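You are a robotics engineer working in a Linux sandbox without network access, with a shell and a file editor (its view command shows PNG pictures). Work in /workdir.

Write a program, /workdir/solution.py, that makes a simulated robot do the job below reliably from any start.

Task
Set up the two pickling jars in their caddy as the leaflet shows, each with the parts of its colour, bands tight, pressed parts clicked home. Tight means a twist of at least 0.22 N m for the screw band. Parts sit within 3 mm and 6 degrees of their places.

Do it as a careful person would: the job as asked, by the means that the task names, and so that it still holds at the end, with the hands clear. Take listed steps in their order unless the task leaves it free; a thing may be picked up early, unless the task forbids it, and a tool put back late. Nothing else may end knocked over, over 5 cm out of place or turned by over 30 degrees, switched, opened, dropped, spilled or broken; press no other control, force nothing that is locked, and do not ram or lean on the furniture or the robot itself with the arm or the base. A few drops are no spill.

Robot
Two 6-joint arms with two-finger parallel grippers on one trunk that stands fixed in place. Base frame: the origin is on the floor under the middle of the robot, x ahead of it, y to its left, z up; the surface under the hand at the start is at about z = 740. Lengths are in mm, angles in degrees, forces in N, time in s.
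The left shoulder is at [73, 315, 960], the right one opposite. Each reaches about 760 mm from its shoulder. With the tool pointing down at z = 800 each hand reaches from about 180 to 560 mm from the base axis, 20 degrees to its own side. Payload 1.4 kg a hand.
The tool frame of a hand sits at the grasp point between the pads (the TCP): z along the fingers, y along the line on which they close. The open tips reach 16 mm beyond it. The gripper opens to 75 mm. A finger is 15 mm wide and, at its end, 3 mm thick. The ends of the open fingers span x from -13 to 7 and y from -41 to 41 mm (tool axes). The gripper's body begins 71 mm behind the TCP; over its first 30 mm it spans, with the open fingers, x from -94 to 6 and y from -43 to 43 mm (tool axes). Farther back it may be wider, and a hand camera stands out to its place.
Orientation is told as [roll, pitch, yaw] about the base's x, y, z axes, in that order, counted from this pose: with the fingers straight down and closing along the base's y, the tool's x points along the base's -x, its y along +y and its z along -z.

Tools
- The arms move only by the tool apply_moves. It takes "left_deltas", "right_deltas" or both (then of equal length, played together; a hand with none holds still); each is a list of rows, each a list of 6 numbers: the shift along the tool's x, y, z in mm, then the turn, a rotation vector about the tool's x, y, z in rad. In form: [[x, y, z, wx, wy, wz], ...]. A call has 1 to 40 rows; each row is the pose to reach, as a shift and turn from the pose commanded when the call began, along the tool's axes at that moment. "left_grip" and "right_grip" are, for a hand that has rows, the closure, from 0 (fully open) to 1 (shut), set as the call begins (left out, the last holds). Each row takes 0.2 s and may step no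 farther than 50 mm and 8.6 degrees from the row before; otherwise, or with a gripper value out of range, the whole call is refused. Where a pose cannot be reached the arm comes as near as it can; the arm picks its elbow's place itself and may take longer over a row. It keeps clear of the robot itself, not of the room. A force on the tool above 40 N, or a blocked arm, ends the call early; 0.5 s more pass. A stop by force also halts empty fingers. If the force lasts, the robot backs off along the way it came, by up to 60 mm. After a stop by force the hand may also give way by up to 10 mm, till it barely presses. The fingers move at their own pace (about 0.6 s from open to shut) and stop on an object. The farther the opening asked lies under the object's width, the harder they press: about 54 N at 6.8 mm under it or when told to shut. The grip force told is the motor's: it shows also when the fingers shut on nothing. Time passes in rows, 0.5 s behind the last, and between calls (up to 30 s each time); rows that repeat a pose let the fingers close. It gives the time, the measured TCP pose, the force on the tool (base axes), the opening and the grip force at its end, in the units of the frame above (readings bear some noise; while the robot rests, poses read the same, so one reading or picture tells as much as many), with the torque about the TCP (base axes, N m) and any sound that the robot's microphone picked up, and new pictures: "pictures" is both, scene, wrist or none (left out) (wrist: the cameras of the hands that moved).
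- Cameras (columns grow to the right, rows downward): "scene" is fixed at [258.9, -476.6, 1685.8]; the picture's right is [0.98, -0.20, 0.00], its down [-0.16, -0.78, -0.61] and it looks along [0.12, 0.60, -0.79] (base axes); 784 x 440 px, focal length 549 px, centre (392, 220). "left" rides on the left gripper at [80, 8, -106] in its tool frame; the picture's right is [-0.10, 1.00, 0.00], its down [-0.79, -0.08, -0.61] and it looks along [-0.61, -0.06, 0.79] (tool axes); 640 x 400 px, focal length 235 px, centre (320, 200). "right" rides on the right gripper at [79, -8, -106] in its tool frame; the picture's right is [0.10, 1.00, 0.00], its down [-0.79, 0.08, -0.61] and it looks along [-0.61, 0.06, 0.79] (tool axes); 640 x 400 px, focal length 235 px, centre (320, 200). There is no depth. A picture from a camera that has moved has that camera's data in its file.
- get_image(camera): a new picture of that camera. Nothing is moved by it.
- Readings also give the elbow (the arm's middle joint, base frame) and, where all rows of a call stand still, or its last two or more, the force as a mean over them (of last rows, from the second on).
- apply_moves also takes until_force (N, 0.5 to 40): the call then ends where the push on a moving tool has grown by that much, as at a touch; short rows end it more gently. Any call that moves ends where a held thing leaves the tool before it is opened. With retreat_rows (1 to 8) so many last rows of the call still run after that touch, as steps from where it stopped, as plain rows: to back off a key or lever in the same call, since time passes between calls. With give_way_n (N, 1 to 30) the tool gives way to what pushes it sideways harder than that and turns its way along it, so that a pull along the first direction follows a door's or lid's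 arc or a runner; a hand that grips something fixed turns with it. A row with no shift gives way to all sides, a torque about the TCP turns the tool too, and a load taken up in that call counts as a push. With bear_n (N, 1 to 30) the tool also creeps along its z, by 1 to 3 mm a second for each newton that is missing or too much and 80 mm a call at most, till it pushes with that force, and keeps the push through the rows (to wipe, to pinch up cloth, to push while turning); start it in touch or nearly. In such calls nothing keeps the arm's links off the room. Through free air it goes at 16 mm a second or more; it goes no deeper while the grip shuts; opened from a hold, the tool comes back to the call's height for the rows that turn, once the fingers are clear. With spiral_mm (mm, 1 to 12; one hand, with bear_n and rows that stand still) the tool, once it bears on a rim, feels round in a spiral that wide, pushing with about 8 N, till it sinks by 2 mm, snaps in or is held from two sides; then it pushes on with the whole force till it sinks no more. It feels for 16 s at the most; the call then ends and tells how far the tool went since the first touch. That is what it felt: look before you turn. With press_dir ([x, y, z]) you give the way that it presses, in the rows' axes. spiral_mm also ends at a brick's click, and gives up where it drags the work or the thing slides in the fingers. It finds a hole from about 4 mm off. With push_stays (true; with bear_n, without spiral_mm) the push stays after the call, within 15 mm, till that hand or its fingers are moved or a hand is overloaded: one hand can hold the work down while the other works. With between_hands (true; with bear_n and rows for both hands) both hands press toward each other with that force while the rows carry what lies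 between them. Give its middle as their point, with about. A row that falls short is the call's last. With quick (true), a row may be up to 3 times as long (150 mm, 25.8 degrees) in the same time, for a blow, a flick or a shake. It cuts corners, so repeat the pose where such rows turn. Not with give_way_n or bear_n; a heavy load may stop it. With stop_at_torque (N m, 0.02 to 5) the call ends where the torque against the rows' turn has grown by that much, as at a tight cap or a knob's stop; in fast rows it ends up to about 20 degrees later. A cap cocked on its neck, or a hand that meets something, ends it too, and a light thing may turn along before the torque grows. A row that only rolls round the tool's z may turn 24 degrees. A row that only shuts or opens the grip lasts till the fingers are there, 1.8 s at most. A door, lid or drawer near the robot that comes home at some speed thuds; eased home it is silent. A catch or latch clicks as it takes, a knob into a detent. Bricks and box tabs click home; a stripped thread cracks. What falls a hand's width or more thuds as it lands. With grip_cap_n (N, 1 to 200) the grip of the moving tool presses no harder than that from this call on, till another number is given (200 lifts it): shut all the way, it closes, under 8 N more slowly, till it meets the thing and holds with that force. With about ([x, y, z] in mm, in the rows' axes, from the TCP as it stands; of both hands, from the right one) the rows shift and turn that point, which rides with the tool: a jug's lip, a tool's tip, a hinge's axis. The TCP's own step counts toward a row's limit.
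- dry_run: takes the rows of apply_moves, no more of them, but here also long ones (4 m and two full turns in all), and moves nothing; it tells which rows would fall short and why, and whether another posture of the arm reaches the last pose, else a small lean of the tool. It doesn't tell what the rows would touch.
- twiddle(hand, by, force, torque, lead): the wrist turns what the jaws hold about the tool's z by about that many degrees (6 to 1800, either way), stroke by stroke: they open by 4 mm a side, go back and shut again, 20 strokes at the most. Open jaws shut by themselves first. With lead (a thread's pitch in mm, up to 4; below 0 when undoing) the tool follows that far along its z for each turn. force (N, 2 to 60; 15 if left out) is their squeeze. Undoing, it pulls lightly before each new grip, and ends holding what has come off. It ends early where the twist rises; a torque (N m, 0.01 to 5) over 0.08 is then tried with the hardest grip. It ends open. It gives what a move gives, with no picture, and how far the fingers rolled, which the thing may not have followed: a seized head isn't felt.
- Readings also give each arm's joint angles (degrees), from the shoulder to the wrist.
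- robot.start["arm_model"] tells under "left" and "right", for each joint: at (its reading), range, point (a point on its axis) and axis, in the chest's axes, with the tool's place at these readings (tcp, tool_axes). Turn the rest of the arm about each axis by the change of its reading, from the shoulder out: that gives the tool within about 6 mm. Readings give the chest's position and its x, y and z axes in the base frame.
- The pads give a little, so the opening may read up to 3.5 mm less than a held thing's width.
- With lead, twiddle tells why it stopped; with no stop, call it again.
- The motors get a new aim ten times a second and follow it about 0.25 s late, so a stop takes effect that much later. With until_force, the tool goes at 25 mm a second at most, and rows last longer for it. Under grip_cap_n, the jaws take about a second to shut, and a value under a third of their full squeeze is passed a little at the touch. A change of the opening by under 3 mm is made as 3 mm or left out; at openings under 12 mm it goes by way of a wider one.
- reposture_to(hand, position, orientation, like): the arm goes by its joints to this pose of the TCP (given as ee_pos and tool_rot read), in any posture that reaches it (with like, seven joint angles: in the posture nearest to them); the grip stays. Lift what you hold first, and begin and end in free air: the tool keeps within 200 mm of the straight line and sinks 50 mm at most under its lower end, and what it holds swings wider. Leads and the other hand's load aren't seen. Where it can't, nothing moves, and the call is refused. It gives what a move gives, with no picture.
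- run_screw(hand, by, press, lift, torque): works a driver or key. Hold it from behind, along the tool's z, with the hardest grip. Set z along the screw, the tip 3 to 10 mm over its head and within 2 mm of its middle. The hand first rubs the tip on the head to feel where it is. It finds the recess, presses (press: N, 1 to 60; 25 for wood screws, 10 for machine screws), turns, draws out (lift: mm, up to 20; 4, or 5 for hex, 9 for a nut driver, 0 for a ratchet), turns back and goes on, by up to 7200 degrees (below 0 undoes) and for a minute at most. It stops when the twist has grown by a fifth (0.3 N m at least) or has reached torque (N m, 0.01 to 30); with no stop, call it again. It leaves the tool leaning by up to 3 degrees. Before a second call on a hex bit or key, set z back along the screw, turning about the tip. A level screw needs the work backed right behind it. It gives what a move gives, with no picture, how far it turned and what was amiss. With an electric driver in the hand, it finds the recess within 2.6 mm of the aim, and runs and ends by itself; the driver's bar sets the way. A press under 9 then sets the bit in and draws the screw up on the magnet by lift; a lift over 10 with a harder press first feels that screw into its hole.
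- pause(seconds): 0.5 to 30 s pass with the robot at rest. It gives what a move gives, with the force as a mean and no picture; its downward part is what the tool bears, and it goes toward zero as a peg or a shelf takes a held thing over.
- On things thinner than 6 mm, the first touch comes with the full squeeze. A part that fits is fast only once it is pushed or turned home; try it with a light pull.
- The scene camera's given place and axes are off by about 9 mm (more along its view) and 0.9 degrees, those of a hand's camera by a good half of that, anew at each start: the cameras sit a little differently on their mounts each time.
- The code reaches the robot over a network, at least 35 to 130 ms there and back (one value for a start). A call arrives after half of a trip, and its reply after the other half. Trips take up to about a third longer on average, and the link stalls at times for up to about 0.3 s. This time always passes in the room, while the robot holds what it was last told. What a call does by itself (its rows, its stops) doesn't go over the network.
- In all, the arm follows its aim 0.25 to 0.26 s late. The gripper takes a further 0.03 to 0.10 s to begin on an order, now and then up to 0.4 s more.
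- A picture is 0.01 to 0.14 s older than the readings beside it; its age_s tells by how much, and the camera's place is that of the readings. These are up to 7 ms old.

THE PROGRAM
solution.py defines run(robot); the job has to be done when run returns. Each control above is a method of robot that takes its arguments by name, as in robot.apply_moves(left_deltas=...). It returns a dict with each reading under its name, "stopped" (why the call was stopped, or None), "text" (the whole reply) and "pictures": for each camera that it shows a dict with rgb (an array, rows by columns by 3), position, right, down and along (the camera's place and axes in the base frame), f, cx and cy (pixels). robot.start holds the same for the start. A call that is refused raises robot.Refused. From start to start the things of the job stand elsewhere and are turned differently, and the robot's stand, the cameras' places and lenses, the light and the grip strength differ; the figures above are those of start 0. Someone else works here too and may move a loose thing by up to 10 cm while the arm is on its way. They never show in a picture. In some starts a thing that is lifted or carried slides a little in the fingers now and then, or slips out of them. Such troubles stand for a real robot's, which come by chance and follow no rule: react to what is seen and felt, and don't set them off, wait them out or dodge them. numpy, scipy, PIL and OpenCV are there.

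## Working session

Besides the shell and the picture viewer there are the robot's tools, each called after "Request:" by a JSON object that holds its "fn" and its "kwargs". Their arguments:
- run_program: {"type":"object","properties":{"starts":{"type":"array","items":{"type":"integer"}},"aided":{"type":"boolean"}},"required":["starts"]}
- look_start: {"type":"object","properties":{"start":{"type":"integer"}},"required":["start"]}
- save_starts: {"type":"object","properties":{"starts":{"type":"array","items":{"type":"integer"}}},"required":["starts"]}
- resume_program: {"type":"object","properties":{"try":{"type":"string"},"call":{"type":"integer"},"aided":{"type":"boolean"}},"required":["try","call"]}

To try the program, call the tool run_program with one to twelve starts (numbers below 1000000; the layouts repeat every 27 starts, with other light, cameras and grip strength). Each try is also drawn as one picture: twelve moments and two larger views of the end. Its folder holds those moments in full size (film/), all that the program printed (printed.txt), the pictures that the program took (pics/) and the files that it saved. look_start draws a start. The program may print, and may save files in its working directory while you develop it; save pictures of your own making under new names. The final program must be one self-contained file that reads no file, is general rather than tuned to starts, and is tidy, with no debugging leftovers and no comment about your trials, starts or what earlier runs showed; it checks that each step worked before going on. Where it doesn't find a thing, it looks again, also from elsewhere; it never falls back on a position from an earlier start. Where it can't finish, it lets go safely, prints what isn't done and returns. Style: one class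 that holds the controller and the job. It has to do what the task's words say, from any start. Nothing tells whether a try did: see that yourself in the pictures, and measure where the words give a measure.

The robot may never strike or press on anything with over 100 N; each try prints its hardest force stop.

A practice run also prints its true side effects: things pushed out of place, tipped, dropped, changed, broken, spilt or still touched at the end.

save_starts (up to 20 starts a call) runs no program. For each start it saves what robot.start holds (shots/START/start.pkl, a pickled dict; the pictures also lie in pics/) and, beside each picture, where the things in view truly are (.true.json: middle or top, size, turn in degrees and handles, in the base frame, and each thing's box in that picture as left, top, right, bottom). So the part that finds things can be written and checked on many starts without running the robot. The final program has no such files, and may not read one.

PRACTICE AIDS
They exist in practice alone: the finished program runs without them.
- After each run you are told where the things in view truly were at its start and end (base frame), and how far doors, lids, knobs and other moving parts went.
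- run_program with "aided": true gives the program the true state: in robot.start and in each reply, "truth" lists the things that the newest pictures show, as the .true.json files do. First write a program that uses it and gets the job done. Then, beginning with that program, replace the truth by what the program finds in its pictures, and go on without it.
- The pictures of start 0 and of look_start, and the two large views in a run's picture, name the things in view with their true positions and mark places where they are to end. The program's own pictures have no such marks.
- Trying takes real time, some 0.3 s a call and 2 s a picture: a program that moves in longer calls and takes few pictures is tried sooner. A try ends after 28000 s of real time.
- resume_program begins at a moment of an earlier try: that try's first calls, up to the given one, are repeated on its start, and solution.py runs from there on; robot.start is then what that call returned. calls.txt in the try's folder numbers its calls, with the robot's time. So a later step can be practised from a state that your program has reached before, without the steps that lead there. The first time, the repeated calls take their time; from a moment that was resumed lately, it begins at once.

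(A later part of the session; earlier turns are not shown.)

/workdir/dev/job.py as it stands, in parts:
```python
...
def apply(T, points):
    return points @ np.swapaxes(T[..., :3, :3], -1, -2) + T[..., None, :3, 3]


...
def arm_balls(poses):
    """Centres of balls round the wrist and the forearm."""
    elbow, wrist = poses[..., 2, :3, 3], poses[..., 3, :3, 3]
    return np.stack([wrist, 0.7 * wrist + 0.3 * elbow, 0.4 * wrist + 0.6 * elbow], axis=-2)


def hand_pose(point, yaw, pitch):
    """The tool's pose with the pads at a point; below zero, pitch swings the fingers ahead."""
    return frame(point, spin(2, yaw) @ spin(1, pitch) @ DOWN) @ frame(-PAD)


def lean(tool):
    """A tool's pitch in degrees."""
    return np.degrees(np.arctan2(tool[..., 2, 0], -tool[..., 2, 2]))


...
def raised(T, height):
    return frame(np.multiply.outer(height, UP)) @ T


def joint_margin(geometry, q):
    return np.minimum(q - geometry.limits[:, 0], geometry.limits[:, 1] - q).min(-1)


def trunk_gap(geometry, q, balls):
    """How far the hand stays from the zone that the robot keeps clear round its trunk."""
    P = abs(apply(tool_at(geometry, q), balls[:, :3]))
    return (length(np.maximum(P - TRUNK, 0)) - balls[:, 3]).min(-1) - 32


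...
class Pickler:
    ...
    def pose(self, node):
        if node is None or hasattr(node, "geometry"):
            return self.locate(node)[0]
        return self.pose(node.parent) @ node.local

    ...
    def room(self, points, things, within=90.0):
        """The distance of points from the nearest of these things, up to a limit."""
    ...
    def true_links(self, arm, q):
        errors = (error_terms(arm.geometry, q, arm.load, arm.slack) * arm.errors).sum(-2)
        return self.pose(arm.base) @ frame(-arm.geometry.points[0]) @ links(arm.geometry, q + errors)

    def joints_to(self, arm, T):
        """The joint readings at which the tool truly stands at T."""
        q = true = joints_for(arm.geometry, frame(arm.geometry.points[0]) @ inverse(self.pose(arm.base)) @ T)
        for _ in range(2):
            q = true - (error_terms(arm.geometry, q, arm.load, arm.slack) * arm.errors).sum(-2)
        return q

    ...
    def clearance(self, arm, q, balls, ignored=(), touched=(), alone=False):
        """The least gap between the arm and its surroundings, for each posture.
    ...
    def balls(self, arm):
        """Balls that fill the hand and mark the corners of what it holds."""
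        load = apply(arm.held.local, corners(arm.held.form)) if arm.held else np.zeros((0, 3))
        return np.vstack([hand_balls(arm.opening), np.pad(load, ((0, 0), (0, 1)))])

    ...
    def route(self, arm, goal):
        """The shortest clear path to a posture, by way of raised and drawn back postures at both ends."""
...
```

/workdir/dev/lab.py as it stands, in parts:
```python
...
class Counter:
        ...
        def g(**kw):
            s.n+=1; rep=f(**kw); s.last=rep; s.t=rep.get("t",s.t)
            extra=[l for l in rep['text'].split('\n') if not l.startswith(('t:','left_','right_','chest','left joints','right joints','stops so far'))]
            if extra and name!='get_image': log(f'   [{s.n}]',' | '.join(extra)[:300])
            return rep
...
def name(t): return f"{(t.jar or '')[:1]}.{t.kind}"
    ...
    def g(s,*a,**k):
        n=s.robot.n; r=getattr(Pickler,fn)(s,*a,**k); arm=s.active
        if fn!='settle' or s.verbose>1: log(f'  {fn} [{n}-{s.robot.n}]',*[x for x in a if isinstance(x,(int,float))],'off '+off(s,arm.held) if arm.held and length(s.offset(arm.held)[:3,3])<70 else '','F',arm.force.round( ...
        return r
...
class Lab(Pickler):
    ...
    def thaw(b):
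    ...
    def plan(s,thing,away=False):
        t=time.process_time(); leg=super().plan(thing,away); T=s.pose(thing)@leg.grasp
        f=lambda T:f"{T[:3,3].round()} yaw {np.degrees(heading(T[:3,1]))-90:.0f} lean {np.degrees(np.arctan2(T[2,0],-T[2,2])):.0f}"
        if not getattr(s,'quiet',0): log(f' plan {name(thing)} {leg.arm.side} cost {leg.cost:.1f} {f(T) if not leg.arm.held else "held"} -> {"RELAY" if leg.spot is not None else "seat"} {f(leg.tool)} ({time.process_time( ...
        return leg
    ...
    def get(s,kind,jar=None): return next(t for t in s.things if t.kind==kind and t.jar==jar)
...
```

View /workdir/v/a.png

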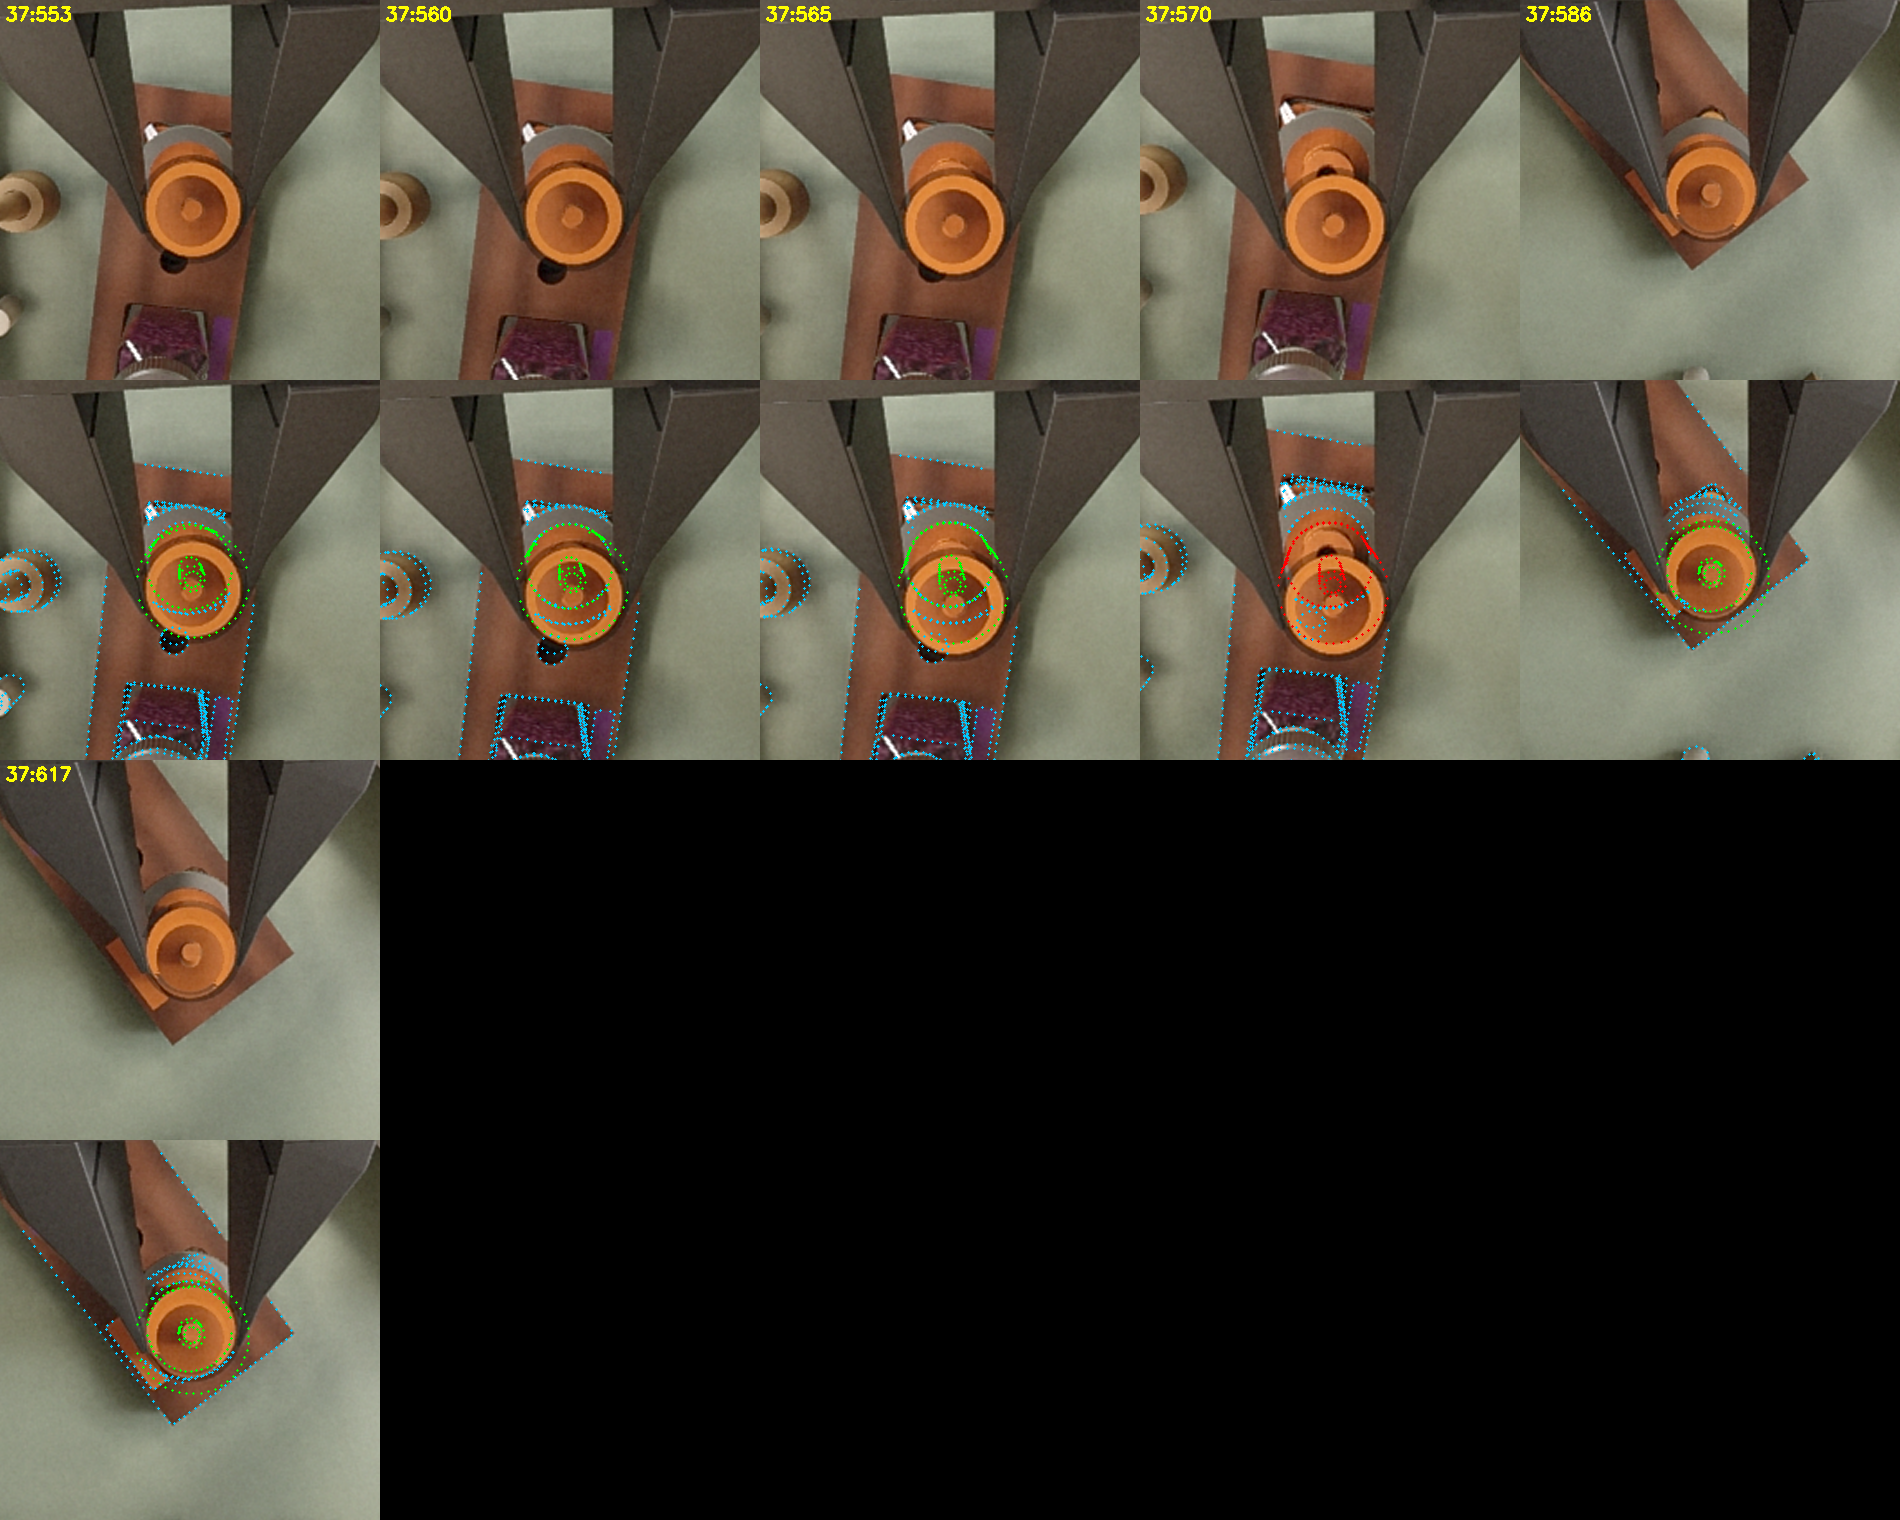

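```bash
cd /workdir/dev; python zoom.py o.airlock 60 031_start37:541 545 550 663 675 && echo ok; cd ..; grep -h "plan ..airlock" runs/031_start*/log.txt | cut -c1-150; grep -h -c . runs/031_start*/log.txt
```

```text
ok
 plan p.airlock left cost 6.0 [505. 400. 763.] yaw 39 lean -35 -> seat [472. 280. 905.] yaw -255 lean 55 (0.1s)
 plan p.airlock left cost 5.2 held -> seat [472. 279. 905.] yaw -255 lean 55 (0.0s)
 plan o.airlock left cost 7.3 [606. -74. 764.] yaw -77 lean -45 -> seat [450. 136. 908.] yaw -134 lean 45 (7.3s)
 plan o.airlock left cost 4.2 held -> seat [450. 137. 908.] yaw -134 lean 45 (0.0s)
 plan o.airlock left cost 7.7 held -> seat [445. 132. 924.] yaw -134 lean 51 (5.0s)
 plan o.airlock left cost 8.3 held -> RELAY [308. -29. 768.] yaw -69 lean -39 (4.7s)
 plan o.airlock right cost 2.8 [308. -28. 765.] yaw -250 lean 15 -> seat [447. 133. 901.] yaw 46 lean -75 (0.1s)
 plan o.airlock right cost 2.2 held -> seat [448. 134. 900.] yaw 45 lean -76 (0.0s)
 plan o.airlock left cost 0.2 [451. 141. 909.] yaw -30 lean -15 -> seat [450. 141. 907.] yaw -30 lean -16 (0.1s)
 plan o.airlock right cost 8.1 [ 483. -440.  765.] yaw -48 lean -5 -> RELAY [ 383. -325.  765.] yaw -60 lean -5 (6.1s)
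 plan o.airlock right cost 8.0 held -> RELAY [ 382. -324.  764.] yaw -60 lean -5 (4.5s)
 plan o.airlock right cost 2.6 [ 385. -331.  765.] yaw -59 lean 20 -> seat [ 546. -263.  901.] yaw 12 lean -70 (0.0s)
 plan o.airlock right cost 1.8 held -> seat [ 547. -263.  902.] yaw 12 lean -70 (0.0s)
 plan o.airlock right cost 1.0 [ 554. -262.  908.] yaw 12 lean -23 -> seat [ 551. -263.  907.] yaw 12 lean -25 (0.0s)
 plan p.airlock left cost 7.6 [570. 309. 765.] yaw -11 lean -15 -> RELAY [385. 340. 765.] yaw 0 lean -15 (5.6s)
 plan p.airlock left cost 7.5 held -> RELAY [375. 340. 781.] yaw 1 lean -15 (3.7s)
 plan p.airlock left cost 2.5 [389. 338. 765.] yaw -1 lean 15 -> seat [ 547. -119.  900.] yaw -47 lean -75 (0.0s)
 plan p.airlock left cost 2.1 held -> seat [ 548. -121.  899.] yaw -47 lean -74 (0.0s)
 plan p.airlock left cost 4.0 [450. 262. 766.] yaw -2 lean 5 -> seat [ 544. -123.  897.] yaw -17 lean -85 (0.1s)
 plan p.airlock left cost 3.8 held -> seat [ 545. -124.  898.] yaw -17 lean -85 (0.0s)
 plan p.airlock right cost 1.2 [ 549. -128.  909.] yaw 27 lean -26 -> seat [ 550. -128.  907.] yaw 27 lean -25 (0.0s)
 plan p.airlock right cost 8.2 [ 578. -306.  765.] yaw 19 lean -15 -> RELAY [282. 165. 765.] yaw 62 lean -15 (7.1s)
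 plan p.airlock right cost 8.1 held -> RELAY [281. 163. 762.] yaw 62 lean -15 (4.9s)
 plan p.airlock left cost 3.1 [283. 174. 765.] yaw 62 lean 25 -> seat [ 431. -237.  903.] yaw -60 lean -65 (0.1s)
 plan p.airlock left cost 1.5 held -> seat [ 431. -237.  902.] yaw -60 lean -65 (0.0s)
 plan p.airlock right cost 0.0 [ 434. -245.  909.] yaw 16 lean -10 -> seat [ 433. -244.  907.] yaw 1 lean -10 (0.1s)
 plan o.airlock right cost 3.1 [ 363. -455.  765.] yaw 55 lean 30 -> seat [ 423. -113.  904.] yaw 31 lean -60 (0.1s)
 plan o.airlock right cost 1.3 held -> seat [ 425. -112.  903.] yaw 31 lean -60 (0.0s)
 plan p.airlock right cost 10.2 [ 557. -220.  765.] yaw 23 lean -35 -> seat [455. -81. 906.] yaw -219 lean 55 (8.2s)
 plan p.airlock right cost 5.5 held -> seat [454. -81. 907.] yaw -219 lean 56 (0.0s)
 plan o.airlock right cost 3.0 [ 335. -426.  764.] yaw -102 lean 35 -> seat [ 439. -221.  905.] yaw 8 lean -55 (0.1s)
 plan o.airlock right cost 1.0 held -> seat [ 440. -221.  904.] yaw 8 lean -55 (0.0s)
 plan o.airlock left cost 5.0 [ 531. -116.  762.] yaw -17 lean -45 -> seat [374. 244. 908.] yaw -264 lean 45 (0.1s)
 plan o.airlock left cost 3.9 held -> seat [374. 242. 909.] yaw -264 lean 45 (0.0s)
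 plan o.airlock left cost 5.0 held -> seat [373. 237. 916.] yaw -129 lean 52 (0.0s)
 plan o.airlock left cost 13.9 held -> RELAY [275. -89. 765.] yaw -66 lean -51 (5.8s)
 plan p.airlock left cost 8.1 [407. 603. 765.] yaw 67 lean -10 -> RELAY [384. -63. 765.] yaw -36 lean -10 (7.6s)
 plan p.airlock left cost 8.7 [407. 602. 763.] yaw 67 lean -35 -> RELAY [ 302. -263.  763.] yaw -66 lean -35 (7.8s)
 plan p.airlock left cost 9.2 [407. 604. 765.] yaw 67 lean 0 -> RELAY [264. 365. 766.] yaw 54 lean 0 (7.7s)
 plan p.airlock left cost 9.6 [407. 603. 765.] yaw 67 lean -20 -> RELAY [ 302. -185.  765.] yaw -66 lean -20 (7.9s)
 plan p.airlock left cost 11.9 [406. 601. 763.] yaw 67 lean -40 -> RELAY [383. -62. 763.] yaw -36 lean -40 (7.6s)
 plan p.airlock left cost 12.3 [407. 604. 765.] yaw 67 lean 0 -> RELAY [264. 365. 766.] yaw 54 lean 0 (7.8s)
 plan p.airlock left cost 12.7 [407. 602. 764.] yaw 67 lean -25 -> RELAY [ 302. -184.  764.] yaw -66 lean -25 (7.5s)
 plan p.airlock left cost 12.7 [405. 604. 767.] yaw 67 lean -5 -> RELAY [325. -23. 765.] yaw -36 lean -5 (7.5s)
 plan p.airlock left cost 12.9 [405. 602. 764.] yaw 67 lean -40 -> RELAY [383. -62. 763.] yaw -36 lean -40 (7.9s)
 plan p.airlock left cost 13.3 [409. 602. 766.] yaw 67 lean -15 -> RELAY [384. -63. 765.] yaw -36 lean -15 (7.9s)
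 plan p.airlock left cost 13.7 [404. 604. 767.] yaw 67 lean -20 -> RELAY [ 302. -185.  765.] yaw -66 lean -20 (8.0s)
 plan p.airlock left cost 14.8 [408. 605. 766.] yaw 67 lean 5 -> RELAY [261. 367. 766.] yaw 84 lean 5 (8.0s)
 plan p.airlock left cost 14.9 [408. 601. 765.] yaw 67 lean -35 -> RELAY [ 302. -263.  763.] yaw -66 lean -35 (7.9s)
 plan p.airlock left cost 15.3 [405. 606. 767.] yaw 67 lean 5 -> RELAY [261. 367. 766.] yaw 84 lean 5 (8.0s)
 plan p.airlock left cost 15.9 [409. 602. 766.] yaw 67 lean -20 -> RELAY [ 302. -185.  765.] yaw -66 lean -20 (8.3s)
 plan p.airlock left cost 16.0 [404. 602. 765.] yaw 67 lean -40 -> RELAY [383. -62. 763.] yaw -36 lean -40 (8.5s)
 plan p.airlock left cost 8.1 [407. 603. 765.] yaw 67 lean -10 -> RELAY [384. -63. 765.] yaw -36 lean -10 (9.9s)
 plan p.airlock left cost 8.7 [407. 602. 763.] yaw 67 lean -35 -> RELAY [ 302. -263.  763.] yaw -66 lean -35 (8.8s)
 plan p.airlock left cost 9.2 [407. 604. 765.] yaw 67 lean 0 -> RELAY [264. 365. 766.] yaw 54 lean 0 (8.7s)
 plan p.airlock left cost 9.6 [407. 603. 765.] yaw 67 lean -20 -> RELAY [ 302. -185.  765.] yaw -66 lean -20 (8.9s)
 plan p.airlock left cost 11.9 [406. 601. 763.] yaw 67 lean -40 -> RELAY [383. -62. 763.] yaw -36 lean -40 (9.1s)
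 plan p.airlock left cost 12.3 [407. 604. 765.] yaw 67 lean 0 -> RELAY [264. 365. 766.] yaw 54 lean 0 (8.3s)
 plan p.airlock left cost 12.7 [407. 602. 764.] yaw 67 lean -25 -> RELAY [ 302. -184.  764.] yaw -66 lean -25 (9.2s)
 plan p.airlock left cost 12.7 [405. 604. 767.] yaw 67 lean -5 -> RELAY [325. -23. 765.] yaw -36 lean -5 (8.0s)
 plan p.airlock left cost 12.9 [405. 602. 764.] yaw 67 lean -40 -> RELAY [383. -62. 763.] yaw -36 lean -40 (7.6s)
 plan p.airlock left cost 13.3 [409. 602. 766.] yaw 67 lean -15 -> RELAY [384. -63. 765.] yaw -36 lean -15 (8.2s)
 plan p.airlock left cost 13.7 [404. 604. 767.] yaw 67 lean -20 -> RELAY [ 302. -185.  765.] yaw -66 lean -20 (8.4s)
 plan p.airlock left cost 14.8 [408. 605. 766.] yaw 67 lean 5 -> RELAY [261. 367. 766.] yaw 84 lean 5 (8.7s)
 plan p.airlock left cost 14.9 [408. 601. 765.] yaw 67 lean -35 -> RELAY [ 302. -263.  763.] yaw -66 lean -35 (8.8s)
 plan p.airlock left cost 15.3 [405. 606. 767.] yaw 67 lean 5 -> RELAY [261. 367. 766.] yaw 84 lean 5 (8.6s)
 plan p.airlock left cost 15.9 [409. 602. 766.] yaw 67 lean -20 -> RELAY [ 302. -185.  765.] yaw -66 lean -20 (8.9s)
 plan p.airlock left cost 16.0 [404. 602. 765.] yaw 67 lean -40 -> RELAY [383. -62. 763.] yaw -36 lean -40 (8.4s)
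 plan p.airlock left cost 2.7 [383. 202. 765.] yaw 44 lean 20 -> seat [562. -73. 901.] yaw -31 lean -70 (0.0s)
 plan p.airlock left cost 1.8 held -> seat [564. -74. 901.] yaw -31 lean -70 (0.0s)
 plan p.airlock right cost 2.2 [567. -80. 908.] yaw 28 lean -30 -> seat [566. -79. 907.] yaw 29 lean -30 (0.0s)
 plan o.airlock right cost 3.9 [ 357. -584.  765.] yaw -106 lean 15 -> seat [ 528. -211.  900.] yaw 14 lean -75 (0.1s)
 plan o.airlock right cost 2.4 held -> seat [ 528. -211.  901.] yaw 14 lean -75 (0.0s)
 plan o.airlock right cost 0.6 [ 533. -210.  905.] yaw 14 lean -21 -> seat [ 533. -210.  907.] yaw 14 lean -20 (0.1s)
 plan p.airlock left cost 3.3 [454. 229. 765.] yaw 78 lean 20 -> seat [608.  16. 901.] yaw -21 lean -70 (0.0s)
 plan p.airlock left cost 4.6 [446. 230. 765.] yaw -262 lean 30 -> seat [608.  16. 903.] yaw -21 lean -60 (0.0s)
 plan p.airlock left cost 1.2 held -> seat [609.  16. 904.] yaw -21 lean -60 (0.0s)
 plan o.airlock right cost 7.1 [ 525. -327.  763.] yaw -15 lean -35 -> seat [ 600. -118.  906.] yaw -229 lean 56 (5.5s)
 plan o.airlock right cost 8.3 held -> seat [ 606. -116.  907.] yaw -230 lean 55 (3.8s)
 plan o.airlock right cost 11.1 [ 645. -375.  765.] yaw -68 lean -30 -> RELAY [380. 125. 764.] yaw 89 lean -30 (4.5s)
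 plan o.airlock right cost 9.1 held -> RELAY [380. 124. 763.] yaw 89 lean -29 (3.1s)
 plan p.airlock left cost 4.8 [489. 122. 765.] yaw 34 lean 5 -> seat [ 556. -130.  897.] yaw -35 lean -85 (0.1s)
 plan p.airlock left cost 2.9 held -> seat [ 560. -132.  897.] yaw -35 lean -85 (0.0s)
 plan p.airlock right cost 1.1 [ 561. -137.  909.] yaw 24 lean -24 -> seat [ 560. -137.  907.] yaw 25 lean -25 (0.0s)
 plan o.airlock left cost 3.3 [377. 130. 766.] yaw -91 lean 5 -> seat [ 553. -263.  898.] yaw -49 lean -85 (0.1s)
 plan o.airlock left cost 2.8 held -> seat [ 553. -263.  898.] yaw -49 lean -85 (0.0s)
 plan o.airlock right cost 0.6 [ 555. -269.  909.] yaw -4 lean -20 -> seat [ 555. -271.  907.] yaw 11 lean -21 (0.0s)
407
510
403
309
529
380
501
402
```

```bash
cd /workdir; cat src/c_vision.py
```

```text
# ---------------------------------------------------------------- pictures

# How far a pixel is of a colour, from its log red/green, log blue/green and log brightness,
# each counted from that of the table.
TINTS = {
    "table": lambda r, b, l: ramp(r, 0.06, 0.03) * ramp(b, 0.15, 0.08),
    "purple": lambda r, b, l: ramp(np.minimum(r, b), 0.1, 0.4),
    "orange": lambda r, b, l: ramp(np.minimum(r - 0.1, -b), 0.15, 0.45),
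    "carrot": lambda r, b, l: ramp(r, 0.15, 0.35) * ramp(b, -0.05, -0.2),
    "cabbage": lambda r, b, l: ramp(r, 0.1, 0.3) * ramp(b, -0.05, 0.1),
    "brown": lambda r, b, l: ramp(r, 0.25, 0.45),
    "wood": lambda r, b, l: ramp(r, 0.1, 0.22) * ramp(r, 0.55, 0.45) * ramp(b, -0.1, -0.22),
    "white": lambda r, b, l: ramp(r, 0.02, 0.06) * ramp(r, 0.38, 0.3) * ramp(b, -0.19, -0.11) * ramp(l, -0.7, -0.4),
    "dark": lambda r, b, l: ramp(l, -0.6, -1.0) * ramp(r, 0.0, 0.05) * ramp(r, 0.4, 0.3),
    "metal": lambda r, b, l: ramp(r, 0.03, 0.11) * ramp(r, 0.45, 0.35) * ramp(abs(b), 0.3, 0.2),
}


def develop(view, green):
    """Gives a view its colour ratios, counted from the table's colour nearby; returns the table's mean colour."""
    logs = np.log(cv2.GaussianBlur(view.rgb.astype(np.float32), (0, 0), 0.7) + 4)
    ratios = np.dstack([logs[..., 0] - logs[..., 1], logs[..., 2] - logs[..., 1], logs.mean(2)])
    lit = ~view.mask & (view.rgb[..., 1] > 24)
    greenest = min(np.percentile(ratios[..., 0] + ~lit, 3), green[0] + 0.05)
    table = lit & (ratios[..., 0] < greenest + 0.05) & (abs(ratios[..., 1] - green[1]) < 0.2)
    if table.sum() > 4000:
        green = np.median(ratios[table], axis=0)
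    ratios -= green
    for _ in range(5):
        table = lit & (ratios[..., 0] < 0.035) & (abs(ratios[..., 1]) < 0.2)
        small = cv2.resize(np.dstack([ratios * table[..., None], table]).astype(np.float32), None,
                           fx=0.125, fy=0.125, interpolation=cv2.INTER_AREA)
        small = cv2.GaussianBlur(small, (0, 0), 2.5)
        ratios -= cv2.resize(small[..., :3] / (small[..., 3:] + 0.1), table.shape[::-1])
    view.ratios, view.tints = ratios.astype(np.float16), {}
    return green


def tint(view, colour):
    if colour not in view.tints:
        share = TINTS[colour](*np.moveaxis(view.ratios.astype(np.float32), 2, 0))
        view.tints[colour] = np.uint8(255 * share)
    return view.tints[colour]


def project(view, P):
    return P[..., :2] / np.maximum(P[..., 2:], 5) * view.f + view.centre


def sample(image, uv):
    """Interpolated values at pixels given as rows x columns x 2; zero outside the image."""
    return cv2.remap(image, uv.astype(np.float32), None, cv2.INTER_LINEAR).astype(np.float32)


def in_sight(view, P, masked=True):
    """Which points, given in the camera's frame, lie in the picture and not behind the gripper."""
    uv = project(view, P)
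    size = np.array(view.mask.shape[::-1])
    column, row = np.moveaxis(np.clip(uv, 0, size - 1).astype(int), -1, 0)
    return (P[..., 2] > 20) & ((uv > 4) & (uv < size - 5)).all(-1) & ~(view.mask[row, column] & masked)


def silhouette(view, pieces, A):
    """The pixels that convex pieces cover when their pose in the camera's frame is A."""
    image = np.zeros(view.mask.shape, np.uint8)
    for points, value in pieces:
        P = apply(A, points)
        if P[:, 2].max() > 20:
            uv = np.clip(project(view, P), -2000, 2000)
            outward = uv - uv.mean(0)
            hull = cv2.convexHull(np.int32(16 * uv - 8 * outward / (length(outward)[:, None] + 0.5)))
            cv2.fillConvexPoly(image, hull, value, shift=4)
    return image


def grown(image, pixels):
    return cv2.dilate(np.uint8(image), np.ones((2 * pixels + 1,) * 2, np.uint8)) > 0


def gripper_mask(view, tool, opening):
    """The pixels that the gripper covers when its pose in the camera's frame is tool."""
    body = np.array(list(product((7, -94), (-45, 45), (-62, -100))) + list(product((-15,), (-35, 35), (-150,))))
    return grown(silhouette(view, finger_patches(opening) + [(body, 1)], tool), 3)


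def pixel_rates(view, A, points, tangents):
    """Pixels and normals of outline points, and how far along the normals a step of the pose moves them."""
    P = apply(A, points)
    uv = project(view, P)
    along = project(view, P + 0.1 * tangents @ A[:3, :3].T) - uv
    normal = along[:, ::-1] * [1, -1] / (length(along)[:, None] + 1e-9)
    rate = np.c_[normal, -(normal * P[:, :2]).sum(1) / P[:, 2]] * view.f / P[:, 2:] @ A[:3, :3]
    return uv, normal, np.c_[rate, np.cross(points, rate)]


def colour_steps(share, uv, inward, reach):
    """Offsets along inward to where a colour begins, and how clearly it does."""
    offsets = np.arange(-reach, reach + 0.1, 0.5)
    profile = sample(share, uv[:, None] + np.arange(-reach - 3, reach + 3.1, 0.5)[:, None] * inward[:, None]) / 255
    total = np.cumsum(profile, axis=1)
    rise = (total[:, 12:] - 2 * total[:, 6:-6] + total[:, :-12]) / 6
    best = (rise * np.exp(-0.5 * (offsets / reach) ** 2)).argmax(1)
    return offsets[best] + 0.25, ramp(rise[np.arange(len(best)), best], 0.15, 0.6)


def edge_steps(view, uv, normal, reach):
    """Offsets along normal to the nearest edge, and how clear it is."""
    offsets = np.arange(-reach - 1.5, reach + 1.6, 0.5)
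    line = uv[:, None] + offsets[:, None] * normal[:, None]
    along = (normal[:, ::-1] * [1, -1])[:, None]
    profile = np.sqrt(sum(sample(view.rgb, line + k * along) for k in (-1, 0, 1)) / 3 + 2)
    slope = profile[:, 4:] + profile[:, 3:-1] - profile[:, 1:-3] - profile[:, :-4]
    grey = slope.mean(-1, keepdims=True)
    strength = np.sqrt(grey[..., 0] ** 2 + 4 * ((slope - grey) ** 2).mean(-1)) / 2
    before, here, after, offsets = strength[:, :-2], strength[:, 1:-1], strength[:, 2:], offsets[3:-3]
    score = ((here >= before) & (here >= after)) * np.minimum(here, 1.5) * np.exp(-0.5 * (offsets / (0.6 * reach)) ** 2)
    best = np.arange(len(uv)), score.argmax(1)
    fine = (before - after)[best] / np.minimum((before - 2 * here + after)[best], -1e-6) / 4
    return offsets[best[1]] + np.clip(fine, -0.25, 0.25), (score[best] > 0) * ramp(here[best], 0.25, 0.85)


def sides(view, pieces, A, points, tangents):
    """For outline points, the sign of the normal that leads into the silhouette; zero off its border."""
    uv, normal, _ = pixel_rates(view, A, points, tangents)
    cover = sample(255 * silhouette(view, pieces, A), uv[:, None] + [[1.5], [-1.5]] * normal[:, None])
    return np.round((cover[:, 0] - cover[:, 1]) / 255)


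def edges(view, form, A):
    """Points and tangents of the edges that a shape may show; glass shows its silhouette alone."""
    eye = inverse(A)[:3, 3]
    spacing = 3.5 * length(eye - form.middle) / view.f
    points, tangents = outline(form.solids, form.lines, eye, spacing)
    if form.glass:
        more, along = outline(form.glass, [], eye, spacing)
        border = sides(view, patches(form.glass), A, more, along) != 0
        return np.vstack([points, more[border]]), np.vstack([tangents, along[border]])
    return points, tangents


def fit(view, form, colour, A, expected, covariance, visible, coarse=True):
    """Fits a shape to the picture, from the pose A on and held toward the expected one.

    A coarse fit goes by the colour first, and is left out where the nearest edges would do as well.
    Gives the pose, the quadratic form of its fit there, the share of the outline that lies on
    edges and the share that has the right colour inside; None if too little of it is in sight.
    """
    points = np.vstack([piece for piece, _ in form.tinted])[::7]
    points = points[in_sight(view, apply(A, points), False)]
    if len(points) == 0:
        return None
    rates = pixel_rates(view, A, points, np.cross(points - form.middle, inverse(A)[:3, 3]) / 1e4)[2]
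    reach = min(3 * np.sqrt((rates @ covariance * rates).sum(1).mean()), 16) * coarse
    if coarse and reach < 3:
        return None
    reaches = [round(r) for r in (reach, reach * 0.6, reach * 0.35, 3.0) if 3 <= r <= reach] + [2.0, 1.5, 1.5]
    for turn, reach in enumerate(reaches):
        if turn == 0 or reach == 2:
            points, tangents = edges(view, form, A)
            seen = visible(points, A)
            if seen.sum() < 12:
                return None
            points, tangents = points[seen], tangents[seen]
            side = sides(view, form.tinted, A, points, tangents) * (points[:, 2] > form.clear_above)
        uv, normal, rates = pixel_rates(view, A, points, tangents)
        if reach > 2:
            offsets, clear = colour_steps(tint(view, colour), uv, side[:, None] * normal, reach)
            offsets = offsets * side
        else:
            offsets, clear = edge_steps(view, uv, normal, reach)
        done, step = pose_to_step(inverse(expected) @ A), np.zeros(6)
        for scale in (reach, reach / 2, reach / 3):
            weight = clear / (1 + ((offsets - rates @ step) / scale) ** 2) / (0.4 * reach) ** 2
            H, b = rates.T * weight @ rates, rates.T @ (weight * offsets)
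            step = covariance @ np.linalg.solve(np.eye(6) + H @ covariance, b + H @ done) - done
        A = A @ step_to_pose(step)
    inner = (uv + 2 * side[:, None] * normal)[side != 0]
    coloured, bare = (sample(tint(view, c), inner[None]).mean() / 255 for c in (colour, "table")) if len(inner) > 5 else (1, 0)
    support = np.mean(clear * (abs(offsets - rates @ step) < 0.8))
    damping = np.linalg.inv(np.eye(6) + H @ doubt(0.1 + length(A[:3, 3]) / 1200, 0.3 + 20 / form.bound))
    return Record(A=A, H=damping @ H, b=damping @ (b - H @ step), count=len(points), coloured=coloured,
                  support=support, merit=support - 0.35 - 0.6 * max(0.5 - max(coloured, 0.35 * (1 - bare)), 0))


def misfit(fitted, expected, covariance):
    """How unlikely a fit is, in squared spreads, for a pose that was expected with this covariance."""
    offset = pose_to_step(inverse(fitted.A) @ expected)
    pull = fitted.b - fitted.H @ offset
    cost = offset @ fitted.H @ offset - 2 * fitted.b @ offset
    return cost - pull @ covariance @ np.linalg.solve(np.eye(6) + fitted.H @ covariance, pull)


def on_plane(view, camera, uv, height):
    way = (uv - view.centre) / view.f @ camera[:3, :2].T + camera[:3, 2]
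    return camera[:3, 3] + way * (height - camera[2, 3]) / np.minimum(way[..., 2:], -1e-3)


def sightings(view, camera, form, colour, stances, ignored):
    """Poses on the table at which a shape, in one of its stances, covers a patch of its colour."""
    patches = np.uint8((tint(view, colour) > 127) & ~ignored)
    count, labels, boxes, centres = cv2.connectedComponentsWithStats(patches)
    found = []
    for label in range(1, count):
        left, top, width, height, area = boxes[label]
        height_of_middle = TABLE + apply(stances[0], form.middle[None])[0, 2]
        spot = on_plane(view, camera, centres[label], height_of_middle)
        size = 2 * form.bound * view.f / max(apply(inverse(camera), spot[None])[0, 2], 20)
        if area < 25 or length(spot - camera[:3, 3]) > 750 or not 0.3 * size < np.hypot(width, height) < 2.4 * size:
            continue
        corner = np.maximum([left, top] - np.int32(size / 2), 0)
        window = np.s_[corner[1]:top + height + int(size / 2), corner[0]:left + width + int(size / 2)]
        part = Record(f=view.f, centre=view.centre - corner, mask=ignored[window])
        patch, tried = labels[window] == label, []
        if tint(view, "table")[window][grown(patch, 5) & ~grown(patch, 2)].mean() < 60:
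            continue
        for stance in stances:
            place = spot * [1, 1, 0] + TABLE * UP
            for _ in range(3):
                pose = frame(place) @ stance
                whole = silhouette(part, form.tinted, inverse(camera) @ pose) > 0
                cover = whole & ~part.mask
                if not cover.any():
                    break
                middle = np.argwhere(cover).mean(0)[::-1]
                place = place + spot - on_plane(part, camera, middle, height_of_middle)
            else:
                hit = (cover & patch).sum()
                overlap = hit / (cover.sum() + area - hit)
                framed = in_sight(view, apply(inverse(camera) @ pose, corners(form)), False)
                shown = cover.sum() / whole.sum() * framed.mean()
                tried.append(Record(view=view, camera=camera, pose=pose, overlap=overlap, shown=shown, area=area))
        best = max(tried, key=lambda t: t.overlap, default=None)
        if best and best.overlap > 0.3 and best.shown > 0.5:
            best.pixels = np.nonzero(labels == label)
            found.append(best)
    return found
```

View /workdir/v/a.png

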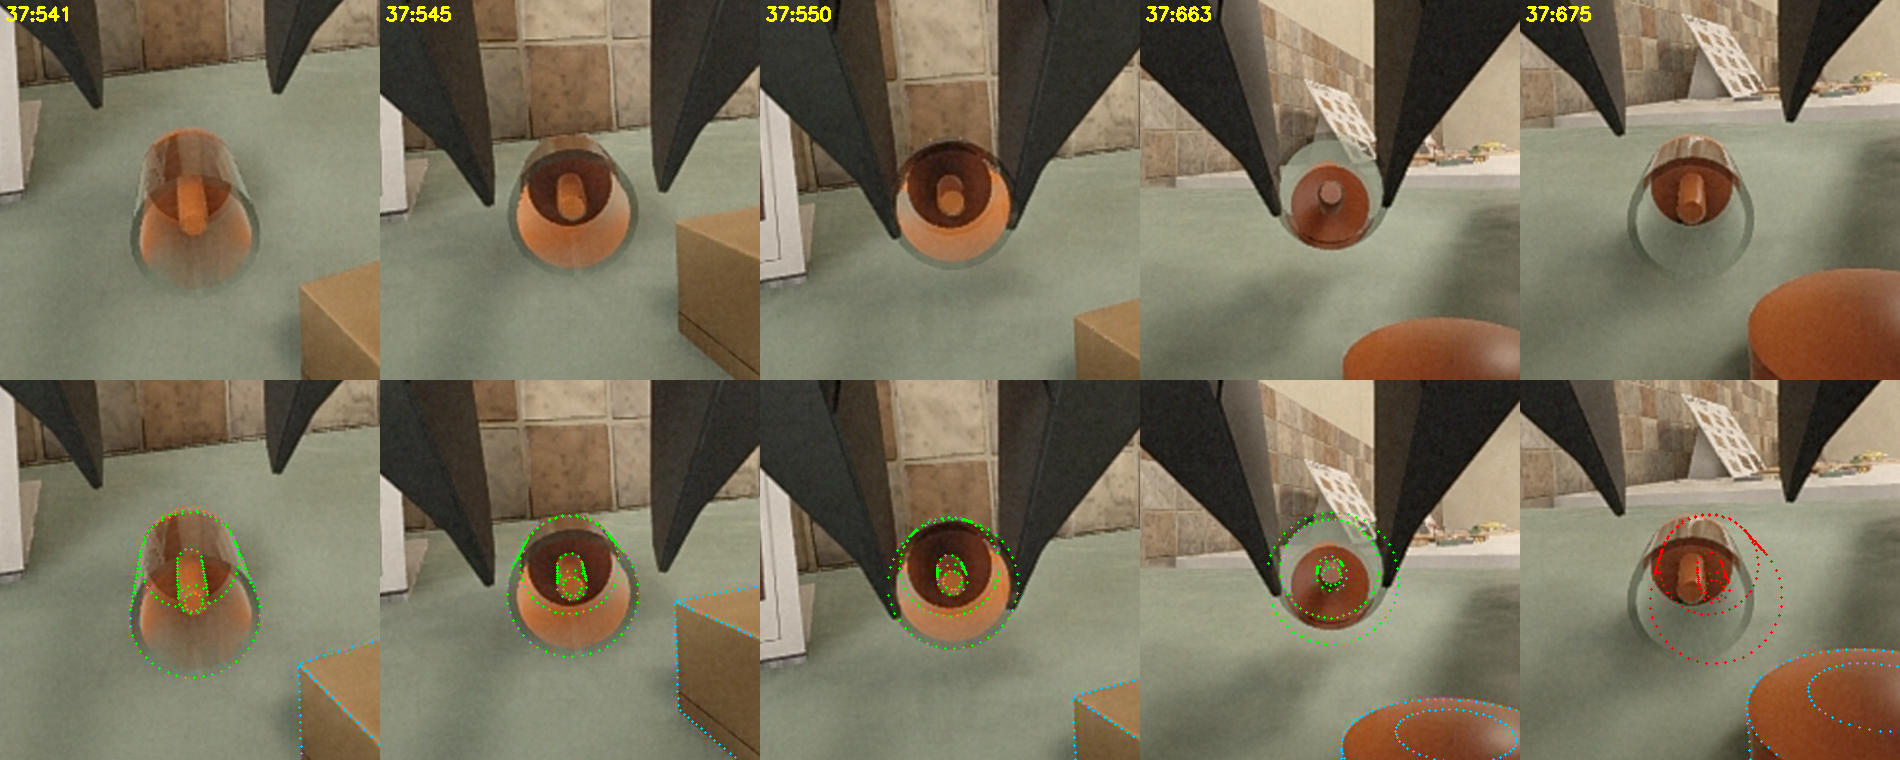

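```bash
cd /workdir/dev; cat > t9.py <<'E'
from lab import *
import sys
c=Lab.thaw(open(f'/workdir/runs/{sys.argv[1]}/state_{sys.argv[2]}.pkl','rb').read())
for arm in c.arms:
    T=c.pose(arm); balls=c.balls(arm)
    print(arm.side,arm.out,T[:3,3].round(),'lean',lean(T).round(),'q',np.degrees(arm.q).round(),'margin',np.degrees(joint_margin(arm.geometry,arm.q)).round(1),'clear',c.clearance(arm,arm.q,balls).round(1),'alone',c.clearance(arm,arm.q,balls,alone=True).round(1),'trunk',trunk_gap(arm.geometry,arm.q,balls).round(1))
    P=np.concatenate([apply(T,balls[:,:3]),arm_balls(c.true_links(arm,arm.q))]); r=np.r_[balls[:,3],ARM_RADII]
    print('  table',(P[:,2]-TABLE-r).min().round(1),[(name(t),g.round(1)) for t in c.things for g in [(c.room(P,[t])-r).min()] if g<25])
    print(np.degrees(arm.geometry.limits).round().tolist())
    pitch=0.;goal=c.joints_to(arm,hand_pose((235, 400 * arm.outward, 985), 0.5 * arm.outward, pitch))
    try: print(len(c.route(arm,goal)))
    except Mishap as e: print(e)
E
python t9.py 031_start37 677; grep -n -B3 -A14 "MISHAP \[473" ../runs/031_start34/log.txt | cut -c1-200
```

```text
left True [269. -94. 789.] lean -52.0 q [ -61.   30.   42. -125.   -7.   -1.] margin 40.3 clear 12.5 alone 12.5 trunk 12.5
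  table 26.7 [('o.airlock', np.float64(13.3))]
[[-173.0, 148.0], [-88.0, 118.0], [-71.0, 85.0], [-165.0, -2.0], [-88.0, 88.0], [-118.0, 118.0]]
no clear path
right False [ 232. -399.  995.] lean 0.0 q [-29.  -6.  18. -11.  -2.   2.] margin 8.8 clear 45.0 alone 45.0 trunk 47.3
  table 239.4 []
[[-148.0, 173.0], [-88.0, 118.0], [-71.0, 85.0], [-165.0, -2.0], [-88.0, 88.0], [-118.0, 118.0]]
3
207- DONE p.grommet [ 0.  -0.5 -1. ] tilt 0.3 
208-== o.grommet at call 472 t 886.7 real 6492
209- plan o.grommet right cost 5.7 [ 259. -348.  766.] yaw -105 lean -5 -> seat [ 429. -108.  884.] yaw 31 lean -5 (0.1s)
210:MISHAP [473] o.grommet: no clear path ['pick', 'travel', 'route']
211-  recover [473-474]  F [ 0.7 -0.4 -0.9] Mz 0.03 w 38.0
212-== o.grommet at call 474 t 891.6 real 6496
213- plan o.grommet right cost 6.9 [ 259. -350.  766.] yaw -90 lean 5 -> seat [ 430. -107.  884.] yaw -74 lean 5 (0.1s)
214-MISHAP [475] o.grommet: no clear path ['pick', 'travel', 'route']
215-  recover [475-476]  F [ 0.2  0.5 -0.8] Mz 0.0 w 38.0
216-== o.grommet at call 476 t 895.2 real 6499
217- plan o.grommet right cost 7.9 [ 258. -347.  766.] yaw -75 lean -15 -> seat [ 427. -109.  885.] yaw 31 lean -15 (3.5s)
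218-MISHAP [477] o.grommet: no clear path ['pick', 'travel', 'route']
219-  recover [477-478]  F [ 1.2 -0.2  0.3] Mz 0.04 w 38.0
220-== o.grommet at call 478 t 902.4 real 6506
221- plan o.grommet right cost 8.1 [ 260. -348.  766.] yaw -120 lean -5 -> seat [ 429. -108.  884.] yaw 31 lean -5 (3.4s)
222-   look 482: o.grommet(66,0.95,0.89) .tamper(194,0.98,0.56) .holder(140,0.95,0.75)
223-   look 485: o.grommet(76,0.87,0.89) .tamper(240,0.96,0.61) .holder(160,0.91,0.80)
224-  close_on [485-488]  F [ 0.  -0.2  1.5] Mz -0.04 w 16.0
```

```bash
cd /workdir/dev; cat sim.py; cat > t10.py <<'E'
from lab import *
import sys
c=Lab.thaw(open(f'/workdir/runs/031_start34/state_472.pkl','rb').read()); c.quiet=True
t=c.get('grommet','orange'); leg=c.plan(t); arm=leg.arm; arm.opening=38
T=raised(c.pose(t)@leg.grasp,35); q=c.joints_to(arm,T); balls=c.balls(arm)
for qq in (arm.q,q):
    T=c.true_links(arm,qq)[6]
    print(arm.side,T[:3,3].round(),'lean',lean(T).round(),'q',np.degrees(qq).round(),'margin',np.degrees(joint_margin(arm.geometry,qq)).round(1),'clear',c.clearance(arm,qq,balls).round(1),'trunk',trunk_gap(arm.geometry,qq,balls).round(1))
    P=np.concatenate([apply(T,balls[:,:3]),arm_balls(c.true_links(arm,qq))]); r=np.r_[balls[:,3],ARM_RADII]
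    print('  table',(P[:,2]-TABLE-r).min().round(1),[(name(t),g.round(1)) for t in c.things for g in [(c.room(P,[t])-r).min()] if g<25])
for up in range(0,240,15):
    T2=raised(T,up); qq=c.joints_to(arm,T2); print(up,c.clearance(arm,qq,balls).round(1),trunk_gap(arm.geometry,qq,balls).round(1),np.degrees(joint_margin(arm.geometry,qq)).round(1))
E
python t10.py
```

```text
# sim.py RUN.. : plan-only walk through the job from a post-survey model
from lab import *
import lab,re
lab.log=lambda *a:None
class Sim(Lab):
    def move(s,thing,away):
        for leg_no in range(5):
            leg=s.plan(thing,away); T=s.pose(thing)@leg.grasp
            s.out.append(f"{'EARLY ' if away else ''}{name(thing)}:{leg.arm.side[0]}{leg.cost:.0f}" + ('R' if leg.spot is not None else '') + (f"({lean(T):.0f}r{np.degrees(np.arcsin(T[2,1])):.0f},{lean(leg.tool):.0f})" if leg.cost>11 else ''))
            if np.isinf(leg.cost): s.out[-1]+=f" DEAD reached={leg.reached} {s.middle(thing).round()}"; 
            else:
                arm=leg.arm; thing.width=PARTS[thing.kind].width; arm.opening=thing.width
                rise=PARTS[thing.kind].depth+18 if leg.spot is None else 25
                for a in s.arms: a.q=s.joints_to(a,hand_pose((235,400*a.outward,985),.5*a.outward,0.))
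                try:
                    arm.opening=min(thing.width+16,75); q=s.joints_to(arm,raised(T,35)); s.route(arm,q); arm.q=q; arm.opening=thing.width
                    keep=thing.parent,thing.local; thing.parent,thing.local,arm.held=arm,inverse(leg.grasp),thing
                    s.route(arm,s.joints_to(arm,raised(leg.tool,rise)))
                except Mishap as e: s.out[-1]+=' NOPATH'
                arm.held=None
            if leg.spot is None or np.isinf(leg.cost):
                if away: return
                thing.parent,thing.local=s.seat_of(thing); thing.done=True
                if thing.kind in('airlock',): 
                    leg=s.plan(thing); s.out.append(f'press{leg.cost:.0f}({lean(leg.tool):.0f})')
                return
            thing.parent,thing.local=None,leg.spot
            if away: return
for run in sys.argv[1:]:
    f=sorted(glob.glob(f'/workdir/runs/{run}/state_*.pkl'),key=lambda f:int(f.split('_')[-1][:-4]))[0]
    s=Lab.thaw(open(f,'rb').read()); s.__class__=Sim; s.out=[]; s.quiet=True; t0=time.time()
    s.order=[]; s.order=sum(s.steps(),[])
    for t in s.order[:1:-1]:
        if t.known and s.barred(t): s.move(t,True)
    for t in s.order:
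        if t.known: s.move(t,False)
        else: s.out.append(name(t)+' UNKNOWN'); t.parent,t.local=s.seat_of(t); t.done=True
    print('##',run,f'{time.time()-t0:.0f}s caddy',s.middle(s.caddy).round()[:2],' '.join(o for o in s.out if 'EARLY' in o or 'DEAD' in o or 'NOPATH' in o or 'UNK' in o or '(' in o and not re.match('press[0-5][(]',o)),'relays',sum('R' in o.split(':')[-1] for o in s.out),flush=True)
right [ 432. -243.  905.] lean -10.0 q [  9.  24.   1. -37.  -1.  -7.] margin 34.5 clear 16.0 trunk 135.1
  table 148.2 [('p.lid', np.float64(23.9)), ('p.grommet', np.float64(16.0))]
right [ 259. -348.  801.] lean -5.0 q [-21.   1.  58. -61.  -5. -83.] margin 26.8 clear 13.6 trunk 27.3
  table 44.6 [('.tamper', np.float64(13.6)), ('.holder', np.float64(22.9))]
0 13.6 27.3 26.8
15 16.5 27.3 28.5
30 20.3 27.4 30.3
45 24.6 27.4 32.3
60 27.1 27.5 34.6
75 27.6 27.6 34.8
90 27.7 27.7 32.6
105 27.8 27.8 28.8
120 28.8 28.8 25.1
135 32.5 32.5 21.4
150 38.6 38.6 17.9
165 45.0 46.7 14.5
180 45.0 54.0 11.1
195 45.0 59.0 7.7
210 45.0 64.6 4.4
225 45.0 69.5 1.1
```

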